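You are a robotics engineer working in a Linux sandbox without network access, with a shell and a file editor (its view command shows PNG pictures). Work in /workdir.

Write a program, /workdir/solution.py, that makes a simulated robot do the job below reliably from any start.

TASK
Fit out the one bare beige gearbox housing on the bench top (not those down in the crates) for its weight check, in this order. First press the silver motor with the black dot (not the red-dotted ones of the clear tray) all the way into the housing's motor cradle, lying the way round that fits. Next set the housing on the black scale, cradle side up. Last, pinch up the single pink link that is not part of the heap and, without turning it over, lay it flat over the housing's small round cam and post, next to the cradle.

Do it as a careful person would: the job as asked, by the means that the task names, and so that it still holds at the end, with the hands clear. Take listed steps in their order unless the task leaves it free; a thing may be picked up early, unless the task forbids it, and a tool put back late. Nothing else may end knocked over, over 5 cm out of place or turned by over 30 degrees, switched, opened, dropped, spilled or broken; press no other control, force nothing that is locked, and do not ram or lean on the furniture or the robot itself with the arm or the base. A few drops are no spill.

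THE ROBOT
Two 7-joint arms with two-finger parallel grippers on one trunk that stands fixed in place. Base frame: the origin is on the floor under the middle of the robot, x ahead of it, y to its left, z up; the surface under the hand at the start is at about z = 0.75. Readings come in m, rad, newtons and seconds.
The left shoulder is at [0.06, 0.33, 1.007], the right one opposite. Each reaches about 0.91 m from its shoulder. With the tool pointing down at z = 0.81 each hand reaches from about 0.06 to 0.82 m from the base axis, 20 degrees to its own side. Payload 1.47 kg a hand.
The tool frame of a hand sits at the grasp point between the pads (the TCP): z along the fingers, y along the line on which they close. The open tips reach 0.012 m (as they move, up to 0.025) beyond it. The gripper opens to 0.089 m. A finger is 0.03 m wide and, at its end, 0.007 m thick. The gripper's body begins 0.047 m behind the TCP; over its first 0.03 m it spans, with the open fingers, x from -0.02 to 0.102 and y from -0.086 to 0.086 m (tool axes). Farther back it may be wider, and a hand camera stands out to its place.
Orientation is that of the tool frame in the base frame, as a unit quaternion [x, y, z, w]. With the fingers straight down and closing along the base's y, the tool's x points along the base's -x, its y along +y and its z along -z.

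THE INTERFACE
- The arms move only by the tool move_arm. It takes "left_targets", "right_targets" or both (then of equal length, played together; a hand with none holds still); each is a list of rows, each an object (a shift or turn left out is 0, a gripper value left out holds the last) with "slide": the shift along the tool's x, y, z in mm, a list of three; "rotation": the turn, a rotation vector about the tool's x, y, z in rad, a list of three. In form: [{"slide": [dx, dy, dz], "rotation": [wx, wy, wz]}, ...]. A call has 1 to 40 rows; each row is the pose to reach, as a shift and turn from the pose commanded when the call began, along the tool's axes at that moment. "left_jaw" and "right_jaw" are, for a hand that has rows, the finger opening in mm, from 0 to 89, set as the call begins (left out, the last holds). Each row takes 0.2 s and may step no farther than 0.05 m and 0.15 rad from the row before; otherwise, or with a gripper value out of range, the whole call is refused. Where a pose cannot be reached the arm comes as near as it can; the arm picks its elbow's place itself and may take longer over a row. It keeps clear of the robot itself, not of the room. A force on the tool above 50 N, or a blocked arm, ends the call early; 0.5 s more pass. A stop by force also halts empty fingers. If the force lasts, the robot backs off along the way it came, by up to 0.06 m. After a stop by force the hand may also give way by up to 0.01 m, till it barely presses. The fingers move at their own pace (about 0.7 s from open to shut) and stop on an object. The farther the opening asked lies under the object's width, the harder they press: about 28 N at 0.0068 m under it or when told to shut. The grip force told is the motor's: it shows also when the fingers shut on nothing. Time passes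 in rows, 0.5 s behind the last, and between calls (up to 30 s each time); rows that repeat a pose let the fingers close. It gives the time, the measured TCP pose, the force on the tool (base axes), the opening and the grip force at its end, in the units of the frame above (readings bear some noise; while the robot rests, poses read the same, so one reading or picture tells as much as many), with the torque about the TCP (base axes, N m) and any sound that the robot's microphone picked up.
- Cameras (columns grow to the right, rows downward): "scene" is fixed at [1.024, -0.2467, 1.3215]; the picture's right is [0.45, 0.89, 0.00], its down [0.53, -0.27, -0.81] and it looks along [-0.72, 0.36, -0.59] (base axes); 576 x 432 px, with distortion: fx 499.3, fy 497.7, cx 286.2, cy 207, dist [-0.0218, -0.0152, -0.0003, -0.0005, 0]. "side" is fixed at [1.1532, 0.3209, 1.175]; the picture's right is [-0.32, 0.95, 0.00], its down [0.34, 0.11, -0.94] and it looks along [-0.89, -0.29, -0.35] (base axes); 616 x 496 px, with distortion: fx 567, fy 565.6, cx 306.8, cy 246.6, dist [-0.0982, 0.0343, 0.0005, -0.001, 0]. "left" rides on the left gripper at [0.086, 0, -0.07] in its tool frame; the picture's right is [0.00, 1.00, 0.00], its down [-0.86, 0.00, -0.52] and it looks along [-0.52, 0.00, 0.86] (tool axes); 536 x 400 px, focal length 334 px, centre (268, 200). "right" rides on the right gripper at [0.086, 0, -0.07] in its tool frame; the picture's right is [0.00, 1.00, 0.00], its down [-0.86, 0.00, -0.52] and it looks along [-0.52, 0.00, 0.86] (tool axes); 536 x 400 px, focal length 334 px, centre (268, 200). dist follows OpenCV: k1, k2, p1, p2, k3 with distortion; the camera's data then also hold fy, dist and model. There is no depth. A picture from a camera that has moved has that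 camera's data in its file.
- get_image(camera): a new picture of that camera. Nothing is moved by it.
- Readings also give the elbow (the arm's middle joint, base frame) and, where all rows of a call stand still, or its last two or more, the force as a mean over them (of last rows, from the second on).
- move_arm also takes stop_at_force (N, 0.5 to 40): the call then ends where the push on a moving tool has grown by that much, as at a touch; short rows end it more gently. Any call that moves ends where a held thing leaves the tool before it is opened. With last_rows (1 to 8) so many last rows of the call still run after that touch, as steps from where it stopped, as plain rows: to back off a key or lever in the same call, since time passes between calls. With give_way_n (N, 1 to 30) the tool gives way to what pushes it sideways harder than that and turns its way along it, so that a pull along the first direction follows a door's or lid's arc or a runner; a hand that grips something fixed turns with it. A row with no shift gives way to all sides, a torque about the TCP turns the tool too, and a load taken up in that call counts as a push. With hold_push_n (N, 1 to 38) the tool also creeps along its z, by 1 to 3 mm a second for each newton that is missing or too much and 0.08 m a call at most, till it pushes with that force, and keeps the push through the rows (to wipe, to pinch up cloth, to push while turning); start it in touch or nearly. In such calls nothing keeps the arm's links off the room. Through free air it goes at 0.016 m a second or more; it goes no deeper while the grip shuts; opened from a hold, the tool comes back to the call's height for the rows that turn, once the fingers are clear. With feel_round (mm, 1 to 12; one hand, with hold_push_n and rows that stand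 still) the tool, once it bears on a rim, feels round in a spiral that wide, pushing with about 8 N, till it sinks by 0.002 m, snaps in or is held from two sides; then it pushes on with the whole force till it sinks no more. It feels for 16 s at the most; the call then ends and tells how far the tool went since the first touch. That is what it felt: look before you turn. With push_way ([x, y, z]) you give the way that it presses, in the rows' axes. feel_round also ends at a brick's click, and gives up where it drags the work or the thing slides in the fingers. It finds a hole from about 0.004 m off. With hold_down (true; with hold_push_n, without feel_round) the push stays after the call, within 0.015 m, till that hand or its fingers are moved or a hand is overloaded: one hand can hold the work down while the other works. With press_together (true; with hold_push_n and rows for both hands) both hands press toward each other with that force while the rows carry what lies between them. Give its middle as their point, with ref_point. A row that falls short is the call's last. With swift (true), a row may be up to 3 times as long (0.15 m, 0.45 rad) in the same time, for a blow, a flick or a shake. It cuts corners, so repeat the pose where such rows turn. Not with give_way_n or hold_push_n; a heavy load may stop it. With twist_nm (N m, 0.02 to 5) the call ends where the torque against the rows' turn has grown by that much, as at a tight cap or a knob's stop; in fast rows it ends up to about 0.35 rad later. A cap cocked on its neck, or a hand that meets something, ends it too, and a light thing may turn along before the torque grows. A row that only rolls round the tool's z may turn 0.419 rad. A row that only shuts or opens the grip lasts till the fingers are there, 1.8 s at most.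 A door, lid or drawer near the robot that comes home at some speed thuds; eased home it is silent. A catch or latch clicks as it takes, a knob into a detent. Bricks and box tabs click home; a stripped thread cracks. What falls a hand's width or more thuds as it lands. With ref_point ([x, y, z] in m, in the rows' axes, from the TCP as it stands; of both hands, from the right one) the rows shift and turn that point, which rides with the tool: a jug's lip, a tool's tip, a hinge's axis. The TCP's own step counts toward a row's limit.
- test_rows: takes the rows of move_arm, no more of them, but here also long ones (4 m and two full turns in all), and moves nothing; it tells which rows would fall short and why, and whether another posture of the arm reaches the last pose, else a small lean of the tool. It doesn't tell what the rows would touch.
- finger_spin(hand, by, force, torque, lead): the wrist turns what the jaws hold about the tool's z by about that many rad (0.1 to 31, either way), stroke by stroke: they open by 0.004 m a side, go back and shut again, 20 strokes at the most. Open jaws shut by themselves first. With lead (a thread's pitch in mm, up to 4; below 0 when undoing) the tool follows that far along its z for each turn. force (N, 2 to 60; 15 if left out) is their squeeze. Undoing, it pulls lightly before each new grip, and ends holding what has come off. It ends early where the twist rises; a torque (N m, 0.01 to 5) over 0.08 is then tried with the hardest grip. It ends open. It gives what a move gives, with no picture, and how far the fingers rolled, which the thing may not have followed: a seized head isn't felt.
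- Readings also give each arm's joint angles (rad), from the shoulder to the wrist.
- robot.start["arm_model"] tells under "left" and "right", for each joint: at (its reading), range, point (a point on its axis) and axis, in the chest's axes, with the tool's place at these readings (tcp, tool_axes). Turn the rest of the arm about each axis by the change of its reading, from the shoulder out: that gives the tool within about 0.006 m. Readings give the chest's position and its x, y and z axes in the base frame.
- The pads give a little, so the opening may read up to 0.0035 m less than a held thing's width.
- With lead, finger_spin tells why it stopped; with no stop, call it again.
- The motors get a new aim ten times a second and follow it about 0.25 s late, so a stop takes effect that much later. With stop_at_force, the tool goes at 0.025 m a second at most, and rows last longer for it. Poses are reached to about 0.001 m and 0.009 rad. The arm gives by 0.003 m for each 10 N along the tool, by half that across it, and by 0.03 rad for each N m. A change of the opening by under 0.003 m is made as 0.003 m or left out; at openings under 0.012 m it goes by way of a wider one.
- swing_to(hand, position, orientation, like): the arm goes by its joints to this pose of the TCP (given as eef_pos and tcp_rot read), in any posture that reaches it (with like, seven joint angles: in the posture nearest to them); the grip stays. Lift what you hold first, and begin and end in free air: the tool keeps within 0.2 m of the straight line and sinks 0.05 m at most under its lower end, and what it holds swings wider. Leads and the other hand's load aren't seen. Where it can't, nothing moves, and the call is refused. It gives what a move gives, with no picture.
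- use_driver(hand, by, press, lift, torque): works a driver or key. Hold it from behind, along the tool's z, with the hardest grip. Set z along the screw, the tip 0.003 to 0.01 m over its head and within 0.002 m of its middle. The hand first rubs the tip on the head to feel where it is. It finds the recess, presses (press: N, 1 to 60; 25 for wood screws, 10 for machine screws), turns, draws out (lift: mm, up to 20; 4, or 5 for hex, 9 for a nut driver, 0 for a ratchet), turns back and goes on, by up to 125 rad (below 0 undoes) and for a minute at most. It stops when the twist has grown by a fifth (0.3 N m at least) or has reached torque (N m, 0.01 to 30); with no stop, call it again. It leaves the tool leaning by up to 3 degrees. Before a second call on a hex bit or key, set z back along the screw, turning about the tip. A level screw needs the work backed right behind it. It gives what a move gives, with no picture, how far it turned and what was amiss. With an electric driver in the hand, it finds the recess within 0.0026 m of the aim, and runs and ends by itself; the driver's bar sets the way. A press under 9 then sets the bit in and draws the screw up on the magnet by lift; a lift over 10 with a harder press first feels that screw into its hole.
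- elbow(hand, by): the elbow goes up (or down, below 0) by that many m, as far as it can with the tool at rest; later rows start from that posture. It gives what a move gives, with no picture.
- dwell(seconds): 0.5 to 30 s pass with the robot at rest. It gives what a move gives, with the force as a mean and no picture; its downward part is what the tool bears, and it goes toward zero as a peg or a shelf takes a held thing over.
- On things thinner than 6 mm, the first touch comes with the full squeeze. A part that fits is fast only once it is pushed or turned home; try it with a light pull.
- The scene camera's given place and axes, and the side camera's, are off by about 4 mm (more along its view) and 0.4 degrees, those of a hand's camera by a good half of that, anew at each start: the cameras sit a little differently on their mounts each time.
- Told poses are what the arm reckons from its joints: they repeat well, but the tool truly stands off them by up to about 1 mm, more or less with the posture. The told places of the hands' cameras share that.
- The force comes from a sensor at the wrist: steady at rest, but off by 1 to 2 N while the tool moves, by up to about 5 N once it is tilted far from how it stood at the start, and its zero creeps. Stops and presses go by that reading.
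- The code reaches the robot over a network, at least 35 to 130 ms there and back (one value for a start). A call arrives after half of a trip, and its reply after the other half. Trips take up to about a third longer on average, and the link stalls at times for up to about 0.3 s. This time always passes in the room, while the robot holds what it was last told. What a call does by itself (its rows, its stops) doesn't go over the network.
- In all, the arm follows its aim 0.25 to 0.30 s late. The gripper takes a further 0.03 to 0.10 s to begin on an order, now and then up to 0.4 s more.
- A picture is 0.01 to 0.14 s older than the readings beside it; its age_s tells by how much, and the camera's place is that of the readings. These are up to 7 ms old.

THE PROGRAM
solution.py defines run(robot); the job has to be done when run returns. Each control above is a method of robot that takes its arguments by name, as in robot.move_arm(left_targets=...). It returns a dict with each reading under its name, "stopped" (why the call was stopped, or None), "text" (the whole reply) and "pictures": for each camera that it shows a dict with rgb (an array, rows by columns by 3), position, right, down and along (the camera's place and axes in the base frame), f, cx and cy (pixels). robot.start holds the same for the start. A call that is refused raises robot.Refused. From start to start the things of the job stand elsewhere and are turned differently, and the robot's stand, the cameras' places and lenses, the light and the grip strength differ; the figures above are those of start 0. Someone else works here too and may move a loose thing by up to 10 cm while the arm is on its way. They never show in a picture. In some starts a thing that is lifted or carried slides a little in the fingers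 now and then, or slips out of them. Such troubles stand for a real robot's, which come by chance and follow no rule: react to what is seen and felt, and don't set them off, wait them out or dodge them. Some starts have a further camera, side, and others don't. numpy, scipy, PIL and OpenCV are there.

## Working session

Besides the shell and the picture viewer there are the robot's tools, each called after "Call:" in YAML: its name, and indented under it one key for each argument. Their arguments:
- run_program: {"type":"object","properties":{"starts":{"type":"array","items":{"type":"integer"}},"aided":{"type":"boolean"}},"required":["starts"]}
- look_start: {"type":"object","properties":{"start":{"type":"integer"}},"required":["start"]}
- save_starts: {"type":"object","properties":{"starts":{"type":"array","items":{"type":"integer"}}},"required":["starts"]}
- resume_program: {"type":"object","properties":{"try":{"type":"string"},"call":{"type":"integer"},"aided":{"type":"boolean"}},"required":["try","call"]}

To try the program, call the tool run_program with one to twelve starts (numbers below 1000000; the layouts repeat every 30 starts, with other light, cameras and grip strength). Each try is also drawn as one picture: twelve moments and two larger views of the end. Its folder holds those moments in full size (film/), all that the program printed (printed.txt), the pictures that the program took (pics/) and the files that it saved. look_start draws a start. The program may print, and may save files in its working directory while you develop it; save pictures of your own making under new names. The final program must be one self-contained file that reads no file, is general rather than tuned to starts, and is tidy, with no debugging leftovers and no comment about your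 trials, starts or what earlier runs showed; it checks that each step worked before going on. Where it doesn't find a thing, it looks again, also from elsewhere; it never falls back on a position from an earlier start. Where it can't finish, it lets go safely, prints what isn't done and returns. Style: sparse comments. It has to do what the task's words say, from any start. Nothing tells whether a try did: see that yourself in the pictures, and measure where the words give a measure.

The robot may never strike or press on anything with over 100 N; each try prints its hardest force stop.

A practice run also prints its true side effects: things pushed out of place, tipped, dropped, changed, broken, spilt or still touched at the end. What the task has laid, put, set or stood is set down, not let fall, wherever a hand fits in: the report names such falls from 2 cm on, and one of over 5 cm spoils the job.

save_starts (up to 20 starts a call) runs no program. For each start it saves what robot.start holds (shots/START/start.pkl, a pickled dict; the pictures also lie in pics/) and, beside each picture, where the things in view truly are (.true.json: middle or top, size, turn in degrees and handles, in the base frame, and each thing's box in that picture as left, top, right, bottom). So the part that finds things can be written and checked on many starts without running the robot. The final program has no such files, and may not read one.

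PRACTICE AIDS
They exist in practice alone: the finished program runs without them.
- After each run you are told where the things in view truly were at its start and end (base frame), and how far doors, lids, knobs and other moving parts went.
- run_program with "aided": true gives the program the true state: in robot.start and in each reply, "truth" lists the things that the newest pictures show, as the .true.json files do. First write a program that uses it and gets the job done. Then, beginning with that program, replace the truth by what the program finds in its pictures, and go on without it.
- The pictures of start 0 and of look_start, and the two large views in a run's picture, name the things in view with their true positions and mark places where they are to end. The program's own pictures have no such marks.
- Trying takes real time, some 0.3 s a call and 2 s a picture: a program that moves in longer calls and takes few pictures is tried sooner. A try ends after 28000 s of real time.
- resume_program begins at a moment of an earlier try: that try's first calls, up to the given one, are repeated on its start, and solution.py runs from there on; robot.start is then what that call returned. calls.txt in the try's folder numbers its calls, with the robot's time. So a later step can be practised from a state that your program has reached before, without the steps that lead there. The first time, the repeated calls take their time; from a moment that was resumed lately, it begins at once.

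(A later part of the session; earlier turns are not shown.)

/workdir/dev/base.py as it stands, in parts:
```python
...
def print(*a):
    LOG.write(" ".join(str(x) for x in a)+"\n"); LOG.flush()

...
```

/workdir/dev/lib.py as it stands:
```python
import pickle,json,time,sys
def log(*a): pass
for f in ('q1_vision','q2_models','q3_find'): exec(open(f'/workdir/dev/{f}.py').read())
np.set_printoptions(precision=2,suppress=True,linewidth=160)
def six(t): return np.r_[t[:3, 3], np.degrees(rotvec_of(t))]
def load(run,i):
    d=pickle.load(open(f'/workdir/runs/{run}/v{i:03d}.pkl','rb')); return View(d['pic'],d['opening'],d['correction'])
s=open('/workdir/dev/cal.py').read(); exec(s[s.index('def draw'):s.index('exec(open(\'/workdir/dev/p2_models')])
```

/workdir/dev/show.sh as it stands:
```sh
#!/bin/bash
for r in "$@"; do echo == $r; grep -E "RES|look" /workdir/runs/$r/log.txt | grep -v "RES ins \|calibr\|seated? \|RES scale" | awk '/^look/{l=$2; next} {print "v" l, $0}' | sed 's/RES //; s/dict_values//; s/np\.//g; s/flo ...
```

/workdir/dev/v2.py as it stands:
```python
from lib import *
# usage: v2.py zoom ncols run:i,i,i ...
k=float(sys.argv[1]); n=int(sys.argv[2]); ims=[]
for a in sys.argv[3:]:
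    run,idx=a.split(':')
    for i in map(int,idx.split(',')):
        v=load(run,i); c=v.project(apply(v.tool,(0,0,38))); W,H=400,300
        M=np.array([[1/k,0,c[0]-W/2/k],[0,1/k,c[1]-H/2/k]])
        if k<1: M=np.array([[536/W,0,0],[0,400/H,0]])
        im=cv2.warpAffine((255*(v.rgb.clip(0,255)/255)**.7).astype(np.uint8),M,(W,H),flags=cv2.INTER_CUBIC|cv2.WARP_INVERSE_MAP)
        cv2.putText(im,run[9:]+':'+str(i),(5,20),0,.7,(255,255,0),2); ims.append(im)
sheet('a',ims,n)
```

```bash
cd /workdir/dev; ./show.sh 032_start15 032_start16 032_start17 | grep -v "tumbled \[ 0.0\?[0-9]\? " | cut -c1-130
```

```text
== 032_start15
v6 found Housing [402.44 114.02 750. 0. 0. 62.64] 0.01
v7 inspect [402.42 114.59 749.47 -0.01 -0.01 62.64] ([False, False_, False])
v8 found Motor [492.93 28.68 750. 0. 0. 90.25] 0.00
v10 picked motor 36.50 25.20 [ 0.3 -0.2 -0.83 0. -0. 0.32] 0.90
v12 FAULT ('motor', 14) [-12.56 -8.28 22.39 0.17 0.01 1.12]
v13 TROUBLE the motor left the fingers
v14 tumbled [ 0.46 343.59 74.08 0.87]
v14 found TumbledMotor [343.66 74.42 750. 0. 0. 53.36] 0.00
v14 roll 36.50 24.70
v14 rolled [439. 2. 750. 0. 0. 0.] [425.2 13.9 780.6 124.28 -46.08 85.1 ]
v15 tumbled [ 0.51 435.09 0.22 2.53]
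v15 found TumbledMotor [435.71 0.55 750. 0. 0. 146.13] 0.00
v15 roll 36.70 22.70
v15 rolled [439. -2. 750. 0. 0. 0.] [424.8 9.8 780.5 123.26 -46.9 84.84]
v16 found Motor [432.99 0.76 750. 0. 0. 139.74] 0.00
v17 inspect [402.39 114.53 749.73 0.06 0.03 62.68] ([False, False_, False])
v19 picked motor 36.50 24.90 [ 0.39 -0.2 -0.98 -0. 0.01 0.12] 0.99
v31 inspect [402.67 114.75 749.7 0.01 0.01 62.47] ([False, False_, False])
v33 inspect [401.74 115.22 749.73 0.04 0.04 62.26] ([True_, False_, False])
v36 picked housing 52.10 24.20 [-0.1 0.12 -0.12 0.1 -0.02 -0.28] 0.78
v41 inspect [ 627.43 -119.94 768.95 -0.01 0.23 179.8 ] ([True_, True, False])
v42 found Link [ 385.2 -105.87 750. 0. 0. -22.82] 0.01
v44 picked link 29.30 25.00 [ 0.97 -1.22 -0. 0.02 -0. 0.01] 0.91
v47 FAULT ('link', 12) [11.75 -1.58 10.18 -0.35 -0.13 6.84]
v48 TROUBLE the link left the fingers
v49 found OverturnedLink [ 593.94 -128.57 768. 0. 0. -88.14] 0.00
v49 slide link [ 593.94 -128.57 768. 0. 0. -88.14] [-40.22 18.94 0. ] 8
v50 found OverturnedLink [ 556.64 -108.45 768. 0. 0. -82.56] 0.00
v52 picked link 29.30 23.40 [ 0.63 0.44 -0. -0. -0. 0.02] 0.57
v53 found Link [ 519.77 -107.09 750. -0. -0. -128.24] 0.00
v53 slide link [ 519.77 -107.09 750. -0. -0. -128.24] [-21.8 22.22 0. ] 4
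v54 found Link [ 507.34 -91.96 750. -0. -0. -127.48] 0.00
v55 inspect [ 627.4 -120.24 768.75 0.03 0.06 179.76] ([True_, True, False])
v57 picked link 29.30 25.00 [ 0.46 -0.01 -0. 0.02 0.01 -0.41] 0.96
v91 inspect [ 627.74 -120.09 768.79 0.01 0.22 179.82] ([True_, True, True_])
== 032_start16
v6 found Housing [318.18 120.96 750. 0. 0. 55.64] 0.01
v7 inspect [318.13 121.14 749.46 0.16 0.04 55.55] ([False, False_, False])
v8 found Motor [443.08 -18.42 750. 0. 0. 90.54] 0.00
v10 picked motor 36.30 19.40 [-0.5 -0.16 -0.52 -0. -0. 0.42] 0.92
v12 FAULT ('motor', 17) [ -3.48 -16.87 22.75 0.01 0.03 2.66]
v13 TROUBLE the motor left the fingers
v17 tumbled [ 0.11 281.75 126.23 1.66]
v17 found TumbledMotor [281.59 126.41 750. 0. 0. 94.69] 0.00
v17 take off motor [-15.74 32.86 0.72 -0.01 0. 39.09] [767.78 769.33 769.33] 36.40
v17 pinched 19.50 24.20 0.45
v17 rolled [439. 30. 750. 0. 0. 0.] [426.6 38.9 784.1 131.92 -45.66 79.74]
v18 tumbled [ 0.28 437.9 21.72 0.7 ]
v18 found TumbledMotor [437.9 22.67 750. 0. 0. 45.32] 0.00
v18 roll 37.00 20.90
v18 rolled [439. 6. 750. 0. 0. 0.] [426.7 16.3 784.2 129.84 -47.66 79.43]
v19 tumbled [ 0.25 445.88 -0.19 2.62]
v19 found TumbledMotor [445.83 -0.81 750. 0. 0. 152.86] 0.00
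v19 roll 36.30 19.50
v19 rolled [439. -2. 750. 0. 0. 0.] [ 426.8 -15.6 784. -124.2 -46.43 -85. ]
v20 found Motor [ 458.34 39.45 750. -0. -0. -135.15] 0.00
v21 inspect [319.11 120.61 749.25 0.08 -0.01 53.98] ([False, False_, False])
v23 picked motor 36.30 19.90 [ 0.95 -0.27 0.02 0.01 0.01 -1.01] 0.96
v57 inspect [318.7 120.7 749.31 0.14 0.04 54.12] ([False, False_, False])
v59 inspect [318.29 120.74 749.29 0.1 0.02 54.24] ([True_, False_, False])
v62 picked housing 52.10 20.00 [-0.08 -0.18 0.1 0.09 -0.01 -0.22] 0.78
v64 FAULT ('housing', 110) [ 85.35 -69.68 10.13 0.25 -0.07 -35.07]
v65 TROUBLE the housing left the fingers
v66 found Housing [469.96 -85.14 758.85 -27.1 7.06 148.48] 20.68
v67 inspect [469.92 -85.14 758.82 -27.14 7.03 148.4 ] ([True_, False_, False])
v70 picked housing 52.10 20.60 [-0.58 0.36 -0.4 0.05 0.02 0.1 ] 0.84
v72 TROUBLE the right arm fell short of a pose
v72 TROUBLE the right arm fell short of a pose
v72 TROUBLE the right arm fell short of a pose
v72 TROUBLE the right arm fell short of a pose
v72 TROUBLE the right arm fell short of a pose
v72 TROUBLE the right arm fell short of a pose
== 032_start17
v6 found Housing [ 301.2 167.76 750. -0. -0. -140.83] 0.02
v7 inspect [ 301.68 167.6 749.53 -0.08 0.12 -140.84] ([False, False_, False])
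v9 found Motor [441.54 30.04 750. 0. 0. 90.41] 0.00
v11 picked motor 36.50 22.70 [ 0.35 -0.23 0.01 -0. -0.01 -0.09] 0.90
v13 FAULT ('motor', 6) [-0.74 5.34 23.23 0.27 0.14 -3.72]
v14 TROUBLE the motor left the fingers
v15 found Motor [ 335.79 153.34 750.03 0. -0. -139.85] 0.00
v16 inspect [ 301.15 167.74 749.6 -0.03 0.11 -140.79] ([False, False_, False])
v16 take off motor [-17.74 33.05 0.48 0.09 -0. 0.94] [763.6 769.65 769.65] 36.40
v16 pinched 28.80 27.70 1.92
v17 found Motor [ 367.14 185.8 758.95 -0. 0. -139.51] 0.00
v18 inspect [ 333.13 200.47 749.5 -0.04 0.09 -139.43] ([False, False_, False])
v18 take off motor [-16.29 33.25 9.5 0.08 0.01 -0.08] [763.8 769.55 769.55] 20
v18 pinched 6.10 0.30 4.05
v19 found Motor [ 377.62 190.81 759.88 -0. 0. -135.9 ] 0.00
v20 inspect [ 342.73 203.52 749.63 -0.06 0.07 -135.44] ([False, False_, False])
v20 take off motor [-15.94 33.52 10.29 0.06 0.02 -0.46] [763.93 769.68 769.68] 20
v20 pinched 5.80 0.10 3.53
v21 found Motor [ 391.85 200.07 765.64 -0.01 0. -137.21] 0.00
v22 inspect [ 355.84 211.19 749.58 -0.07 0.09 -130.98] ([False, False_, False])
v23 inspect [ 355.78 211.21 749.52 -0.05 0.06 -130.98] ([False, False_, False])
v25 inspect [ 355.7 211.82 749.53 -0.05 0.06 -131.1 ] ([False_, False_, False])
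v27 inspect [ 358.8 209.89 749.51 -0.04 0.1 -131.08] ([False_, False_, False])
v29 inspect [ 355.83 211.82 749.37 -0.03 0.08 -130.56] ([False_, False_, False])
v31 inspect [ 356.41 211.14 749.59 -0.06 0.1 -130.63] ([False_, False_, False])
v33 inspect [ 355.46 211.77 749.22 -0.02 0.05 -130.67] ([False_, False_, False])
v35 inspect [ 356. 211.66 749.4 -0.08 0.12 -130.95] ([False_, False_, False])
v37 inspect [ 355.58 212.08 749.3 -0.04 0.1 -130.92] ([False_, False_, False])
v39 inspect [ 357.05 210.98 749.44 -0.03 0.1 -130.97] ([False_, False_, False])
v41 inspect [ 356.1 210.83 749.37 -0.03 0.07 -130.54] ([False_, False_, False])
v43 inspect [ 357.51 209.63 749.51 -0.03 0.1 -130.58] ([False_, False_, False])
v45 inspect [ 358.5 209.39 749.57 -0.06 0.07 -130.67] ([False_, False_, False])
v47 inspect [ 355.72 211.52 749.51 -0.05 0.12 -130.25] ([False_, False_, False])
v49 inspect [ 357.95 211.06 749.19 -0.08 0.06 -130.13] ([False_, False_, False])
v51 inspect [ 359.1 210.43 749.21 -0.06 0.11 -130.24] ([False_, False_, False])
v53 inspect [ 358.54 211.1 749.51 -0.07 0.1 -129.65] ([False_, False_, False])
v55 inspect [ 357.94 211.63 749.48 -0.07 0.11 -129.7 ] ([False_, False_, False])
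v57 inspect [ 359.68 210.93 749.43 -0.07 0.07 -129.66] ([False_, False_, False])
v59 inspect [ 356.14 212.48 749.34 -0.04 0.09 -128.69] ([False_, False_, False])
v61 inspect [ 358.07 211.18 749.3 -0.07 0.08 -128.81] ([False_, False_, False])
v63 inspect [ 359. 210.92 749.25 -0.05 0.09 -128.93] ([False_, False_, False])
v65 inspect [ 356.18 212.42 749.35 -0.05 0.11 -128.73] ([False_, False_, False])
v67 inspect [ 356.45 212.12 749.53 -0.06 0.07 -128.42] ([False_, False_, False])
v69 inspect [ 357.56 212.39 749.34 -0.09 0.09 -128.41] ([False_, False_, False])
v71 inspect [ 354.81 214.13 749.4 -0.1 0.11 -127.91] ([False_, False_, False])
v73 inspect [ 355.38 213.71 749.4 -0.09 0.11 -127.77] ([False_, False_, False])
v75 inspect [ 357.73 212.96 749.47 -0.07 0.08 -127.79] ([False_, False_, False])
v77 inspect [ 359.21 212.58 749.57 -0.06 0.08 -127.45] ([False_, False_, False])
v79 inspect [ 357.55 213.05 749.26 -0.05 0.07 -127.54] ([False_, False_, False])
```

```bash
cd /workdir/dev; awk '/^look 70/,/^look 73/' /workdir/runs/032_start16/log.txt | cut -c1-170 | head -50; echo; awk '/^look 14/,/^look 27/' /workdir/runs/032_start17/log.txt | cut -c1-170; python v2.py 2 4 032_start17:14,16,18,20,22,25,27,79
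```

```text
look 70 right
RES picked housing 52.10 20.60 [-0.58  0.36 -0.4   0.05  0.02  0.1 ] 0.84
step right [466.5 -75.  801.3] 60 jaw None 52.10 19.70 -0.50 
step right [476.9 -80.7 811. ] 60 jaw None 52.10 20.20 -0.20 
step right [ 507.  -103.3  810.4] 69 jaw None 52.10 20.00 -0.40 
look 71 right
hold [ 0.01 -0.16  0.15 -0.02  0.21  0.01] 0.82
step right [ 507.1 -104.5  810. ] 69 jaw None 52.10 20.20 -0.30 
look 72 right
hold [-0.29  0.19 -0.29 -0.01 -0.06  0.05] 0.82
step right [ 507.1 -104.2  801.1] 69 jaw None 52.10 20.10 0.10 stopped in row 8 (right hand): the force on the tool changed by as much as was asked; the 
step right [ 507.1 -104.2  801.1] 69 jaw 68.00 68.30 0.00 0.00 
step right [ 506.3 -104.6  827.8] 69 jaw None 68.30 0.10 -0.50 
step right [ 504.6 -103.8  851.4] 69 jaw None 68.30 0.00 0.00 
step right [ 504.5 -105.4  851.4] 69 jaw 68.00 68.30 0.00 -0.10 
step right [ 504.5 -105.4  851.4] 69 jaw 68.00 68.30 0.00 -0.10 
step right [ 504.8 -106.9  850.1] 69 jaw 68.00 68.30 0.10 -0.10 
RES TROUBLE the right arm fell short of a pose
step right [ 502.8 -106.8  874.6] 69 jaw None 68.30 0.00 -0.50 
step right [ 502.8 -106.7  874.5] 69 jaw 68.00 68.30 0.00 -0.40 
step right [ 502.3 -107.6  873.3] 69 jaw 68.00 68.30 0.10 -0.50 
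step right [ 503.  -108.2  872.2] 69 jaw 68.00 68.30 0.00 -0.30 
RES TROUBLE the right arm fell short of a pose
step right [ 502.9 -108.1  872.3] 69 jaw 68.00 68.30 0.00 -0.40 
step right [ 503.  -109.5  871.5] 69 jaw 68.00 68.30 0.00 -0.50 
step right [ 503.  -109.7  870.1] 69 jaw 68.00 68.30 0.00 -0.50 
RES TROUBLE the right arm fell short of a pose
step right [ 503.2 -110.9  870.5] 69 jaw 68.00 68.30 0.10 -0.10 
step right [ 503.3 -111.   869.2] 70 jaw 68.00 68.30 0.00 -0.20 
step right [ 503.3 -112.6  869.3] 70 jaw 68.00 68.30 0.00 -0.20 
RES TROUBLE the right arm fell short of a pose
step right [ 502.5 -111.8  874.5] 70 jaw None 68.30 0.00 -0.20 
step right [ 502.5 -111.9  874.4] 70 jaw 68.00 68.30 0.00 -0.20 
step right [ 503.4 -112.6  873.4] 70 jaw 68.00 68.30 0.10 -0.10 
step right [ 502.5 -113.3  872.1] 70 jaw 68.00 68.30 0.20 -0.30 
RES TROUBLE the right arm fell short of a pose
step right [ 503.2 -114.1  872.5] 70 jaw 68.00 68.30 0.00 -0.10 
step right [ 502.8 -114.8  871.4] 70 jaw 68.00 68.30 0.10 -0.40 
step right [ 503.5 -115.3  870.5] 70 jaw 68.00 68.30 0.00 -0.30 
RES TROUBLE the right arm fell short of a pose
step right [ 500.9 -114.9  891.7] 70 jaw None 68.30 0.10 -0.40 

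look 14 left
hold [ 0.3   1.8   0.    0.   -0.   -7.42] 0.23
RES TROUBLE the motor left the fingers
step left [341.7 146.2 834.6] 35 jaw None 44.80 0.10 -0.10 
step left [340.9 145.9 875.3] 36 jaw None 44.80 0.10 0.00 
step left [289.4 146.6 874.8] 0 jaw 89 89.00 0.00 0.00 
step left [289.2 145.8 865.2] 0 jaw 89 89.00 0.10 0.10 
look 15 left
follow housing [ 301.22  167.82  749.41   -0.01   -0.02 -140.8 ] 0.94
spot motor [0.88 0.68 0.57 0.44 0.44 0.43 0.39 0.39 0.38 0.38 0.38 0.37 0.37 0.36 0.35 0.35 0.35 0.34 0.34 0.33 0.33 0.32 0.32 0.32 0.32 0.32 0.32 0.31 0.31 0.31 0.31 0.3
 0.28 0.28 0.28 0.28 0.28 0.26 0.26 0.26 0.26 0.25 0.25 0.25 0.24 0.24 0.23 0.23 0.23 0.22 0.21 0.2  0.19]
RES found Motor [ 335.79  153.34  750.03    0.     -0.   -139.85] 0.00
step left [289.2 146.  875. ] 0 jaw None 89.00 0.10 -0.10 
step left [299.2 175.9 874.6] -50 jaw 68.00 67.80 0.00 0.00 
step left [299.2 175.3 802.7] -51 jaw 68.00 67.80 0.10 -0.10 
look 16 left
follow housing [ 301.15  167.74  749.6    -0.03    0.11 -140.79] 0.92
RES seated? motor [-0.01 -0.    1.61 -0.75 -4.38 -3.78] 0.24
RES seated? link [ 0.11 -2.23  0.    0.    0.   -0.74] 0.04
RES inspect [ 301.15  167.74  749.6    -0.03    0.11 -140.79] dict_values([False, np.False_, False])
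RES take off motor [-17.74  33.05   0.48   0.09  -0.     0.94] [763.6  769.65 769.65] 36.40
step left [299.4 175.9 875. ] -51 jaw None 67.80 0.10 0.10 
step left [336.  152.9 874.6] 40 jaw 45.40 44.80 0.10 -0.30 
step left [335.3 153.3 813.2] 40 jaw 45.40 44.80 0.00 0.00 
step left [335.6 153.4 788. ] 40 jaw None 44.80 0.10 0.00 
step left [336.3 152.7 790.2] 40 jaw 6 28.80 27.70 4.70 
RES pinched 28.80 27.70 1.92
step left [335.8 152.9 798.6] 40 jaw None 28.80 27.80 -0.50 
step left [371.3 182.1 815.8] 40 jaw None 28.80 27.90 -0.30 
step left [371.8 181.9 791.8] 40 jaw None 28.50 28.70 0.20 stopped in row 18 (left hand): the force on the tool changed by as much as was asked; the 
step left [371.8 181.9 791.8] 40 jaw 48.00 48.00 0.00 0.10 
step left [371.2 182.3 819. ] 40 jaw None 48.00 0.00 0.30 
step left [371.2 182.2 875.4] 40 jaw None 48.00 0.00 0.00 
step left [318.6 182.2 873.9] 0 jaw 89 89.00 0.00 -0.20 
step left [319.  181.7 866.4] 0 jaw 89 89.00 0.00 0.00 
look 17 left
follow housing [ 296.24  170.01  750.42    0.      0.   -143.76] 0.08
spot housing [0.94 0.26 0.23 0.21 0.21]
spot motor [1.   0.98 0.97 0.5  0.47 0.44 0.42 0.41 0.4  0.4  0.4  0.39 0.39 0.38 0.38 0.37 0.37 0.36 0.35 0.35 0.35 0.35 0.35 0.34 0.34 0.34 0.34 0.33 0.33 0.31 0.31 0.3
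 0.29 0.29 0.29 0.28 0.28 0.28 0.27 0.27 0.27 0.27 0.27 0.27 0.27 0.26 0.26 0.26 0.25 0.24 0.23 0.23 0.22]
RES found Motor [ 367.14  185.8   758.95   -0.      0.   -139.51] 0.00
step left [319.2 182.  874.7] 0 jaw None 89.00 0.10 0.00 
step left [331.3 208.3 874.6] -49 jaw 68.00 67.80 0.00 0.10 
step left [331.  208.7 802.6] -49 jaw 68.00 67.80 0.00 0.00 
look 18 left
follow housing [ 333.13  200.47  749.5    -0.04    0.09 -139.43] 0.88
RES seated? motor [ -0.02  -0.08   7.1  -10.82   3.79  -2.43] 0.22
RES seated? link [-0.55 -2.28  0.    0.    0.    0.13] 0.03
RES inspect [ 333.13  200.47  749.5    -0.04    0.09 -139.43] dict_values([False, np.False_, False])
RES take off motor [-16.29  33.25   9.5    0.08   0.01  -0.08] [763.8  769.55 769.55] 20
step left [331.4 208.3 875. ] -49 jaw None 67.80 0.00 -0.10 
step left [364.1 188.6 874.3] -50 jaw 29 28.80 0.10 -0.20 
step left [364.7 189.5 820. ] -49 jaw 29 28.80 0.00 0.00 
step left [365.1 189.6 795.5] -49 jaw None 28.80 0.00 0.00 
step left [366.7 188.6 799. ] -49 jaw 6 6.10 0.30 1.40 stopped in row 3 (left hand): the held thing left the tool; the commanded pose is now the 
RES pinched 6.10 0.30 4.05
step left [366.7 188.6 799. ] -49 jaw 29 28.80 0.10 0.00 
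step left [367.2 188.7 823.6] -49 jaw None 28.80 0.00 -0.10 
step left [366.6 188.6 875.4] -49 jaw None 28.80 0.00 0.20 
step left [315.5 186.2 874.7] 0 jaw 89 89.00 0.00 0.10 
step left [315.2 185.5 864.8] 0 jaw 89 89.00 0.00 0.00 
look 19 left
follow housing [ 333.95  196.74  750.71    0.      0.   -140.98] 0.12
spot housing [0.96 0.24 0.23 0.22 0.2 ]
spot motor [0.93 0.88 0.85 0.45 0.45 0.42 0.41 0.41 0.4  0.4  0.39 0.39 0.38 0.37 0.37 0.36 0.36 0.36 0.36 0.35 0.34 0.33 0.33 0.33 0.33 0.32 0.32 0.32 0.32 0.32 0.31 0.3
 0.27 0.27 0.27 0.27 0.26 0.26 0.26 0.25 0.24 0.24 0.24 0.24 0.23 0.23 0.23 0.23 0.22 0.21 0.21 0.21 0.2 ]
RES found Motor [ 377.62  190.81  759.88   -0.      0.   -135.9 ] 0.00
step left [315.3 185.4 875.4] 0 jaw None 89.00 0.10 -0.10 
step left [340.  210.1 875.2] -45 jaw 68.00 67.50 0.00 -0.10 
step left [340.2 211.7 801.9] -45 jaw 68.00 67.50 0.10 -0.10 
look 20 left
follow housing [ 342.73  203.52  749.63   -0.06    0.07 -135.44] 0.90
RES seated? motor [-0.   -0.02  2.07 -7.07 -0.23 -1.06] 0.23
RES seated? link [ 0.03 -2.14  0.    0.    0.   -0.22] 0.02
RES inspect [ 342.73  203.52  749.63   -0.06    0.07 -135.44] dict_values([False, np.False_, False])
RES take off motor [-15.94  33.52  10.29   0.06   0.02  -0.46] [763.93 769.68 769.68] 20
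step left [340.6 212.1 875.3] -45 jaw None 67.50 0.10 -0.30 
step left [382.9 185.3 874.7] -46 jaw 29 28.80 0.00 -0.10 
step left [382.8 184.6 820.4] -46 jaw 29 28.80 0.10 0.10 
step left [382.9 184.8 794.9] -46 jaw None 28.80 0.10 0.10 
step left [385.  182.3 798.6] -46 jaw 6 5.80 0.10 2.70 stopped in row 4 (left hand): the held thing left the tool; the commanded pose is now the 
RES pinched 5.80 0.10 3.53
step left [386.7 182.3 798.6] -46 jaw 29 28.80 0.10 3.80 
step left [385.2 182.5 822.9] -46 jaw None 28.80 0.20 -0.40 
step left [384.7 182.8 875. ] -46 jaw None 28.80 0.00 -0.30 
step left [327.  191.4 875.3] 0 jaw 89 88.30 0.10 0.20 
step left [325.3 189.8 865.5] 0 jaw 89 88.30 0.10 0.10 
look 21 left
follow housing [ 346.11  203.47  750.03   -0.      0.   -138.8 ] 0.12
spot housing [0.94 0.27 0.22 0.2  0.2 ]
spot motor [0.88 0.85 0.84 0.47 0.41 0.39 0.39 0.38 0.37 0.37 0.37 0.37 0.36 0.36 0.36 0.36 0.35 0.34 0.34 0.33 0.33 0.33 0.33 0.33 0.31 0.31 0.31 0.31 0.31 0.31 0.3  0.3
 0.27 0.27 0.26 0.26 0.26 0.26 0.25 0.25 0.25 0.25 0.25 0.25 0.25 0.24 0.23 0.22 0.22 0.22 0.22 0.19 0.19]
RES found Motor [ 391.85  200.07  765.64   -0.01    0.   -137.21] 0.00
step left [325.1 190.  874.3] 0 jaw None 88.30 0.00 0.00 
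step left [353.2 218.4 876.1] -41 jaw 68.00 67.50 0.10 0.00 
step left [351.7 219.2 801.7] -41 jaw 68.00 67.50 0.20 0.00 
look 22 left
follow housing [ 355.84  211.19  749.58   -0.07    0.09 -130.98] 0.90
RES seated? motor [ 0.01  0.01  5.39  1.23  1.82 -5.52] 0.83
RES seated? link [-0.04 -2.29  0.    0.    0.   -0.26] 0.03
RES inspect [ 355.84  211.19  749.58   -0.07    0.09 -130.98] dict_values([False, np.False_, False])
step left [353.1 218.3 802.3] -41 jaw 68.00 67.50 0.10 0.00 
look 23 left
follow housing [ 355.78  211.21  749.52   -0.05    0.06 -130.98] 0.87
RES seated? motor [-0.    0.02  5.4   1.23  1.98 -5.39] 0.82
RES seated? link [-0.03 -2.18  0.    0.   -0.   -2.63] 0.02
RES inspect [ 355.78  211.21  749.52   -0.05    0.06 -130.98] dict_values([False, np.False_, False])
step left [353.5 219.  875.6] -41 jaw None 67.50 0.00 -0.10 
step left [397.  199.4 874.6] 49 jaw 8 7.00 0.00 0.20 
step left [396.4 200.1 805.6] 49 jaw 8 7.00 0.10 -0.10 
look 24 left
follow housing [ 356.04  211.48  749.37   -0.03   -0.09 -130.93] 0.93
step left [397.5 198.8 803.2] 49 jaw None 7.00 0.10 0.10 
step left [398.1 198.6 798.7] 49 jaw None 7.00 0.10 0.20 stopped in row 5 (left hand): the force on the tool changed by as much as was asked; the c
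step left [403.8 195.7 797.3] 49 jaw None 5.10 3.50 30.60 
step left [397.8 198.4 803.1] 49 jaw None 7.70 0.30 0.10 stopped in row 3 (left hand): the held thing left the tool; the commanded pose is now the 
step left [398.9 198.4 875.3] 49 jaw None 7.70 0.10 0.10 
step left [351.1 218.3 874.8] -41 jaw 68.00 67.80 0.00 0.10 
step left [353.  218.4 802.1] -41 jaw 68.00 67.80 0.20 0.00 
look 25 left
follow housing [ 355.7   211.82  749.53   -0.05    0.06 -131.1 ] 0.87
RES seated? motor [-0.    0.01  4.99  2.12  1.76 -5.76] 0.87
RES seated? link [-0.44 -2.38  0.    0.    0.    0.1 ] 0.04
RES inspect [ 355.7   211.82  749.53   -0.05    0.06 -131.1 ] dict_values([np.False_, np.False_, False])
step left [353.1 218.7 875.7] -41 jaw None 67.80 0.10 0.30 
step left [393.8 202.8 874.3] 49 jaw 8 8.00 0.20 -0.10 
step left [394.5 202.3 806.1] 49 jaw 8 8.00 0.10 0.10 
look 26 left
follow housing [ 355.7   212.04  749.28    0.02   -0.03 -131.08] 0.94
step left [393.9 203.4 803. ] 49 jaw None 8.00 0.10 0.10 
step left [394.3 202.7 798.3] 49 jaw None 8.00 0.10 0.50 stopped in row 5 (left hand): the force on the tool changed by as much as was asked; the c
step left [399.8 199.8 796.7] 49 jaw None 0.30 5.20 37.10 
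step left [394.7 203.1 800.8] 49 jaw None 8.00 0.10 0.20 stopped in row 3 (left hand): the held thing left the tool; the commanded pose is now the 
step left [394.9 203.4 875.6] 49 jaw None 8.00 0.00 0.00 
step left [352.1 218.6 874.6] -41 jaw 68.00 67.80 0.10 -0.30 
step left [352.3 219.2 802.6] -41 jaw 68.00 67.80 0.00 0.20 
look 27 left
```

View /workdir/dev/a.png

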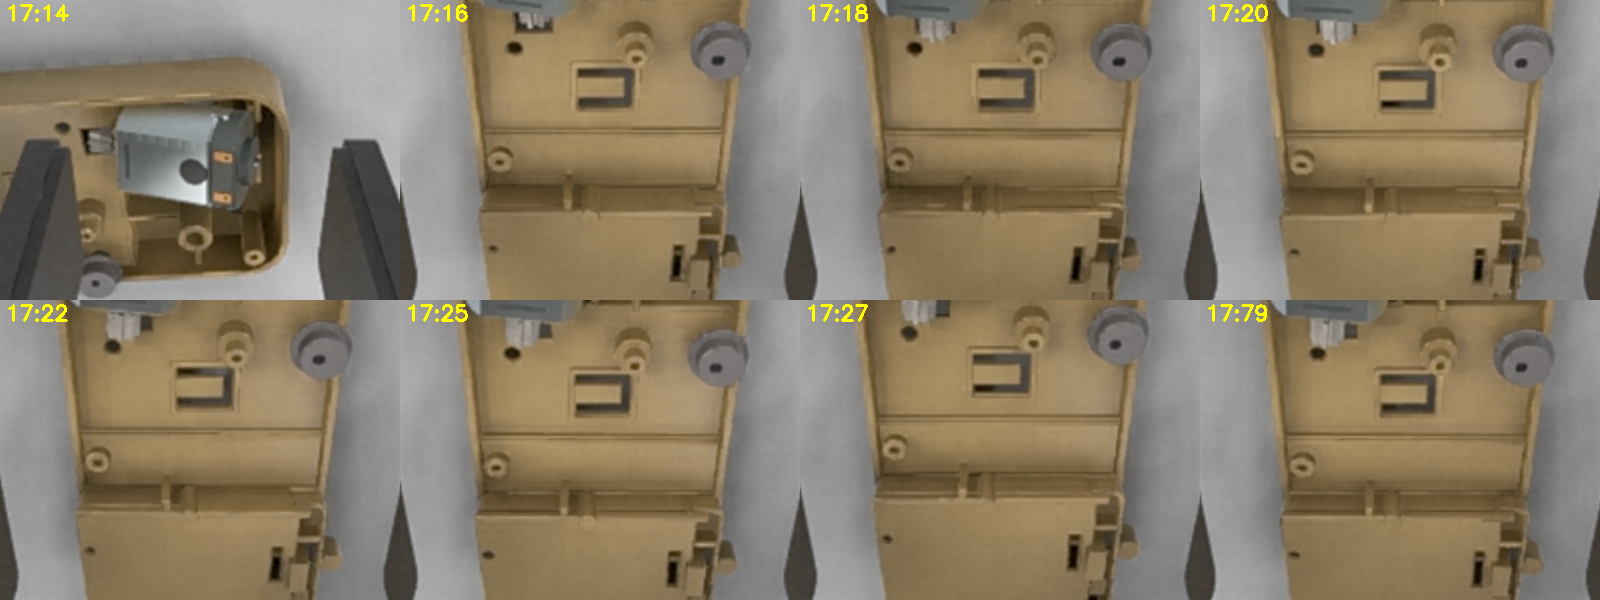

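```bash
cd /workdir/runs; ls 032_start16 | head -20; tail -42 032_start16/calls.txt | cut -c1-220 | head -24; grep -h -B2 "RES inspect" 02[12]_*/log.txt 031_*/log.txt 032_start1[45]/log.txt | grep "seated? motor" | awk '$NF>0.6' | head -70 | cut -c19-
```

```text
calls.txt
film
film.png
log.txt
pics
printed.txt
solution.py
v001.pkl
v002.pkl
v003.pkl
v004.pkl
v005.pkl
v006.pkl
v007.pkl
v008.pkl
v009.pkl
v010.pkl
v011.pkl
v012.pkl
v013.pkl
221 321.0 s move_arm
222 321.1 s get_image
223 322.1 s move_arm
224 324.9 s move_arm
225 324.9 s get_image
226 328.1 s move_arm
227 329.5 s move_arm
228 329.5 s get_image
229 331.0 s move_arm
230 332.6 s move_arm
231 332.6 s get_image
232 333.8 s move_arm
233 335.0 s move_arm
234 336.8 s move_arm
235 336.8 s get_image
236 337.6 s move_arm
237 337.7 s get_image
238 339.9 s move_arm
239 341.5 s move_arm
240 342.6 s move_arm
241 343.6 s move_arm
242 344.4 s move_arm
243 345.1 s move_arm
244 345.9 s move_arm
[ 0.01  0.01  0.94 -0.28  0.24 -0.02] 0.88
[-0.   -0.01 -0.33  0.03  0.27  0.49] 0.91
[-0.01  0.   -0.6   0.29 -0.06  0.57] 0.87
[-0.    0.   -0.37  0.04  0.07  0.62] 0.86
[ 0.01  0.    0.75 -0.12  0.41  0.29] 0.97
[ 0.01  0.   -0.31  0.44 -0.11  0.1 ] 0.97
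[ 0.02  0.   -0.47  0.07 -0.27  0.22] 0.89
[-0.01 -0.   -0.56 -0.22 -0.34  0.35] 0.89
[-0.   -0.    0.78 -0.49 -0.12 -0.08] 0.84
[ 0.   -0.   -0.39  0.07 -0.32 -0.31] 0.82
[ 0.03  0.   -0.4   0.15  0.    0.32] 0.82
[ 0.01  0.   -0.44  0.19 -0.31  0.07] 0.89
[ 0.02  0.   -0.46  0.53 -0.26 -0.09] 0.84
[ 0.   -0.02  1.31  0.26  0.12  0.86] 0.86
[ 0.   -0.02  0.01  0.36  0.19  0.56] 0.82
[ 0.   -0.01 -0.03  0.23  0.3   0.66] 0.80
[ 0.    0.   -0.49 -0.5   0.13  0.84] 0.92
[-0.    0.   -0.58 -0.48 -0.11  0.35] 0.90
[ 0.01 -0.02  1.21  0.55  0.11  0.63] 0.78
[ 0.   -0.01  0.25 -0.38  0.17  0.29] 0.76
[ 0.01 -0.   -0.42  0.27  0.23  0.13] 0.88
[-0.01 -0.   -0.43  0.02 -0.13  0.19] 0.87
[ 0.    0.    0.85  0.4   0.02 -0.49] 0.91
[ 0.01  0.   -0.33  0.25 -0.14 -0.34] 0.93
[-0.    0.   -0.45  0.39 -0.5  -0.15] 0.84
[ 0.01  0.   -0.47  0.06 -0.22 -0.07] 0.86
[0.03 0.01 0.73 0.44 0.21 0.06] 0.99
[-0.    0.01 -0.28  0.08 -0.    0.15] 0.99
[-0.01 -0.   -0.6  -0.09 -0.5   0.54] 0.83
[-0.01  0.   -0.62 -0.2  -0.19  0.53] 0.81
[-0.02 -0.   -0.42  0.26 -0.54  0.47] 0.83
[-0.    0.   -0.32  0.58 -0.29  0.36] 0.84
[ 0.05  0.01  0.9   0.04  0.16 -0.02] 0.86
[-0.   -0.   -0.4   0.07 -0.02  0.25] 0.85
[-0.01  0.   -0.54  0.14 -0.19  0.36] 0.86
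[ 0.01  0.   -0.47  0.21  0.15  0.67] 0.88
[ 0.02  0.    0.98 -0.04  0.27  0.36] 0.81
[0.01 0.   0.03 0.03 0.16 0.3 ] 0.82
[ 0.    0.   -0.55 -0.32 -0.13  0.33] 0.87
[ 0.01  0.   -0.39  0.17 -0.21  0.32] 0.88
[ 0.01 -0.01  0.97  0.11  0.16  0.69] 0.87
[ 0.02 -0.02 -0.22  0.43 -0.18  0.21] 0.90
[ 0.03 -0.02  0.07 -0.    0.25  0.48] 0.83
[ 0.01 -0.01  0.05  0.27  0.18  0.38] 0.86
[-0.01 -0.   -0.38 -0.03  0.01  0.67] 0.95
[-0.01 -0.01 -0.28  0.48  0.09  0.35] 0.94
[0.01 0.01 0.91 0.09 0.13 0.1 ] 0.85
[-0.01  0.   -0.36 -0.08  0.2   0.44] 0.79
[-0.02  0.   -0.42  0.33 -0.02  0.52] 0.91
[-0.    0.01 -0.48  0.13 -0.04  0.48] 0.91
[ 0.02  0.01  1.02 -0.03  0.37  0.29] 0.88
[ 0.02 -0.01 -0.02  0.08  0.05  0.43] 0.90
[ 0.01  0.   -0.36 -0.04  0.07  0.59] 0.93
[-0.    0.   -0.5   0.14 -0.08  0.3 ] 0.87
[ 0.   -0.    0.87 -0.56  0.06  0.63] 1.00
[-0.01  0.   -0.32 -0.11 -0.03  0.26] 1.00
[-0.01  0.   -0.43 -0.46  0.4   0.62] 0.96
[-0.    0.   -0.43 -0.37  0.03  0.35] 0.96
[ 0.02  0.   -0.33 -0.11  0.32  0.57] 0.97
[-0.   -0.01  6.1   3.09 -3.68  2.82] 0.73
[-0.04  0.06  5.34  4.73 -3.18  3.24] 0.76
[-0.    0.    1.5  -0.82  0.23 -0.14] 0.81
[ 0.    0.01 -0.09  0.12  0.03  0.13] 0.90
[ 0.01 -0.01 -0.53  0.73 -0.13  0.17] 0.88
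[-0.   -0.   -0.43  0.18 -0.19 -0.04] 0.88
[-0.   -0.   -0.35  0.15 -0.04  0.16] 0.87
[ 0.01  0.   -0.35 -0.09  0.33  0.45] 0.89
[-0.    0.    1.16  0.61  0.07  0.13] 0.86
[ 0.   -0.   -0.09  0.37 -0.08 -0.12] 0.90
[ 0.02 -0.01 -0.11  0.76  0.17  0.29] 0.93
```

```bash
cd /workdir; grep -l "6.1   3.09" runs/*/log.txt; cat > solution.py <<'EOF'
import numpy as np
def run(robot):
    s = robot.start
    print(s["right_joint angles"], s["right_eef_pos"], s["right_tcp_rot"], s["right_elbow"])
    r = robot.test_rows(right_targets=[{"slide": [0, 40, -10], "rotation": [0, 0, -0.3]}])
    print(r["text"])
    r = robot.move_arm(right_targets=[{"slide": [0, 10 * k, -10], "rotation": [0, 0, -0.06 * k]} for k in range(1, 6)])
    print(r["text"])
    try:
        r = robot.elbow(hand="right", by=0.1)
        print(r["text"])
    except robot.Refused as e:
        print("refused", e)
    r = robot.move_arm(right_targets=[{"slide": [0, 10 * k, -10], "rotation": [0, 0, -0.06 * k]} for k in range(1, 6)])
    print(r["text"])
EOF
python - <<'EOF'
import pickle,glob
s=pickle.load(open(sorted(glob.glob('/workdir/shots/*/start.pkl'))[0],'rb'))
print([j['range'] for j in s['arm_model']['right']['joints']] if 'joints' in s['arm_model']['right'] else s['arm_model']['right'])
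print([j['range'] for j in s['arm_model']['left']['joints']])
for f in sorted(glob.glob('/workdir/shots/*/start.pkl'))[:8]:
    s=pickle.load(open(f,'rb')); print(s['right_joint angles'], s['left_joint angles'])
EOF
```

```text
runs/031_start17/log.txt
{'at': [0.40369, 0.10594, 0.24452, 1.92108, -0.02845, 1.11771, -2.48186], 'range': [[-3.05433, 3.05433], [-2.02458, 2.05949], [-3.05433, 3.05433], [-0.05236, 3.15905], [-3.05433, 3.05433], [-1.65806, 3.10669], [-3.05433, 3.05433]], 'point': [[0.06, -0.33, 0.0], [0.06, -0.33, 0.0], [0.0885, -0.3178, 0.2914], [0.1301, -0.2862, 0.286], [0.4016, -0.0785, 0.2057], [0.4016, -0.0785, 0.2057], [0.4617, -0.032, 0.1087]], 'axis': [[0.0, 0.0, 1.0], [-0.3928, 0.9196, 0.0], [0.0973, 0.0416, 0.9944], [-0.6025, 0.7977, 0.0256], [0.7106, 0.5508, -0.4377], [-0.6127, 0.7903, 0.0], [0.0001, 0.0, -1.0]], 'slides': [False, False, False, False, False, False, False], 'tcp': [0.4617, -0.032, -0.0411], 'tool_axes': [[-1.0, 0.0003, -0.0001], [0.0003, 1.0, 0.0], [0.0001, 0.0, -1.0]]}Traceback (most recent call last):
  File "<stdin>", line 4, in <module>
KeyError: 'joints'
```

Call:
resume_program:
  try: "032_start16"
  call: 236
  aided: true

```text
start 16: the program ran to its end; ended at 340 s after 4 calls; force stops 0; side effects: stock housing is still touched; picture: runs/033_start16/film.png
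truly, at the start (base frame, m): bare housing middle [0.318, 0.12, 0.761], turned 56.0 degrees; parts scale pan top [0.577, -0.17, 0.768], turned 90.0 degrees; crank link middle [0.395, -0.132, 0.752], turned -164.0 degrees; cam and post top [0.313, 0.141, 0.765], turned 56.0 degrees; parts scale middle [0.595, -0.17, 0.759], turned 90.0 degrees; rubber stamp middle [0.65, -0.32, 0.789], turned -180.0 degrees; reject dish middle [0.54, 0.035, 0.762], turned 90.0 degrees; ink pad middle [0.575, -0.425, 0.758], turned 90.0 degrees; black-dotted motor middle [0.443, -0.02, 0.757], turned 90.0 degrees; marker pen middle [0.61, 0.03, 0.759], turned 102.0 degrees; parts scale tare button middle [0.681, -0.115, 0.769], slid to -0.0 (shut 0.0, open 0.002); contact arm middle [0.806, -0.2, 0.826], turned to 100.0 degrees (shut -4.0, open 100.0); toy motor middle [0.725, 0.082, 0.772], turned 92.0 degrees; toy motor middle [0.725, 0.056, 0.772], turned 91.0 degrees; toy motor middle [0.726, 0.032, 0.772], turned 93.0 degrees; toy motor middle [0.727, 0.007, 0.772], turned 92.0 degrees
truly, at the end (base frame, m): bare housing middle [0.501, -0.111, 0.79], turned 160.0 degrees; parts scale pan top [0.577, -0.17, 0.768], turned 90.0 degrees; crank link middle [0.395, -0.132, 0.752], turned -164.0 degrees; cam and post top [0.482, -0.12, 0.794], turned 160.0 degrees; black-dotted motor middle [0.504, -0.15, 0.788], turned 160.0 degrees; parts scale middle [0.595, -0.17, 0.759], turned 90.0 degrees; reject dish middle [0.54, 0.035, 0.762], turned 90.0 degrees; marker pen middle [0.61, 0.03, 0.759], turned 102.0 degrees; parts scale tare button middle [0.681, -0.115, 0.769], slid to -0.0 (shut 0.0, open 0.002); toy motor middle [0.727, 0.007, 0.772], turned 92.0 degrees; piece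 counter middle [0.75, -0.085, 0.759], turned 90.0 degrees; toy motor middle [0.726, 0.032, 0.772], turned 93.0 degrees; rubber stamp middle [0.65, -0.32, 0.789], turned -180.0 degrees; count key middle [0.768, -0.094, 0.768], slid to -0.0 (shut 0.0, open 0.002); zero key middle [0.768, -0.07, 0.768], slid to -0.0 (shut 0.0, open 0.002); toy motor middle [0.725, 0.056, 0.772], turned 91.0 degrees
truly, parts that move: parts scale tare button slides from 0 (shut) to 2 (open) mm: -0 at the start, -0 to -0 on the way, -0 at the end; contact arm turns from -4 (shut) to 100 (open) degrees: 100 at the start, 100 to 100 on the way, 100 at the end; count key slides from 0 (shut) to 2 (open) mm: -0 at the start, -0 to -0 on the way, -0 at the end; zero key slides from 0 (shut) to 2 (open) mm: -0 at the start, -0 to -0 on the way, -0 at the end
12]
right_tcp_rot: [0.825, 0.565, -0.001, 0.002]
right_wrist_force: [-0.1, -0.6, -0.4]
right_torque: [0.1, -0.02, 0.0]
right_opening: 0.0521
right_grip_force: 20.6
right_joint angles: [-0.197, 1.518, 1.648, 1.473, 1.614, -1.655, -3.061]
right_elbow: [0.357, -0.3359, 1.0259]
right hand out of reach, approached as far as the arm can: row 1 (row 1: joint 6, 7 at its end (1 is at the shoulder); short by 0.013 m and 0.052 rad)
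right joints allow a turn about the tool's z of: [6.283, 0.0]
chest position: [0.0, 0.0001, 1.007]
chest axes: [[1.0, 0.0, 0.0], [0.0, 1.0, 0.0], [0.0, 0.0, 1.0]]
hardest press of base, trunk or arm so far: 52 N
stops so far: 2
t: 339.3
left_eef_pos: [0.3298, 0.4306, 0.9491]
left_tcp_rot: [1.0, 0.002, -0.002, 0.002]
left_wrist_force: [0.0, -0.2, 0.1]
left_torque: [0.03, 0.02, 0.0]
left_opening: 0.068
left_grip_force: 0.0
left_joint angles: [1.114, -1.473, -0.937, 2.534, -0.976, 1.831, 0.621]
left_elbow: [-0.0299, 0.608, 1.0661]
right_eef_pos: [0.507, -0.1047, 0.8111]
right_tcp_rot: [0.825, 0.565, -0.001, 0.002]
right_wrist_force: [-0.2, -0.5, -0.4]
right_torque: [0.08, -0.03, 0.0]
right_opening: 0.0521
right_grip_force: 20.4
right_joint angles: [-0.197, 1.518, 1.648, 1.473, 1.614, -1.655, -3.061]
right_elbow: [0.357, -0.3359, 1.0259]
right hand out of reach, approached as far as the arm can: row 1
chest position: [0.0, 0.0001, 1.007]
chest axes: [[1.0, 0.0, 0.0], [0.0, 1.0, 0.0], [0.0, 0.0, 1.0]]
hardest press of base, trunk or arm so far: 52 N
stops so far: 2
t: 340.1
left_eef_pos: [0.3298, 0.4307, 0.9491]
left_tcp_rot: [1.0, 0.002, -0.002, 0.002]
left_wrist_force: [0.1, -0.2, 0.0]
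left_torque: [0.03, 0.03, 0.0]
left_opening: 0.068
left_grip_force: 0.0
left_joint angles: [1.114, -1.473, -0.937, 2.534, -0.976, 1.831, 0.621]
left_elbow: [-0.0299, 0.608, 1.0661]
right_eef_pos: [0.5065, -0.1046, 0.812]
right_tcp_rot: [0.823, 0.569, 0.005, 0.004]
right_wrist_force: [-0.1, -0.1, -1.0]
right_torque: [0.02, -0.01, 0.0]
right_opening: 0.0521
right_grip_force: 20.1
right_joint angles: [-0.206, 1.515, 1.648, 1.497, 1.609, -1.649, -3.058]
right_elbow: [0.3571, -0.3378, 1.0277]
right hand out of reach, approached as far as the arm can: row 1 (row 1: joint 6, 7 at its end (1 is at the shoulder); short by 0.013 m and 0.052 rad)
right joints allow a turn about the tool's z of: [6.283, 0.0]
chest position: [0.0, 0.0001, 1.007]
chest axes: [[1.0, 0.0, 0.0], [0.0, 1.0, 0.0], [0.0, 0.0, 1.0]]
hardest press of base, trunk or arm so far: 52 N
stops so far: 2
```

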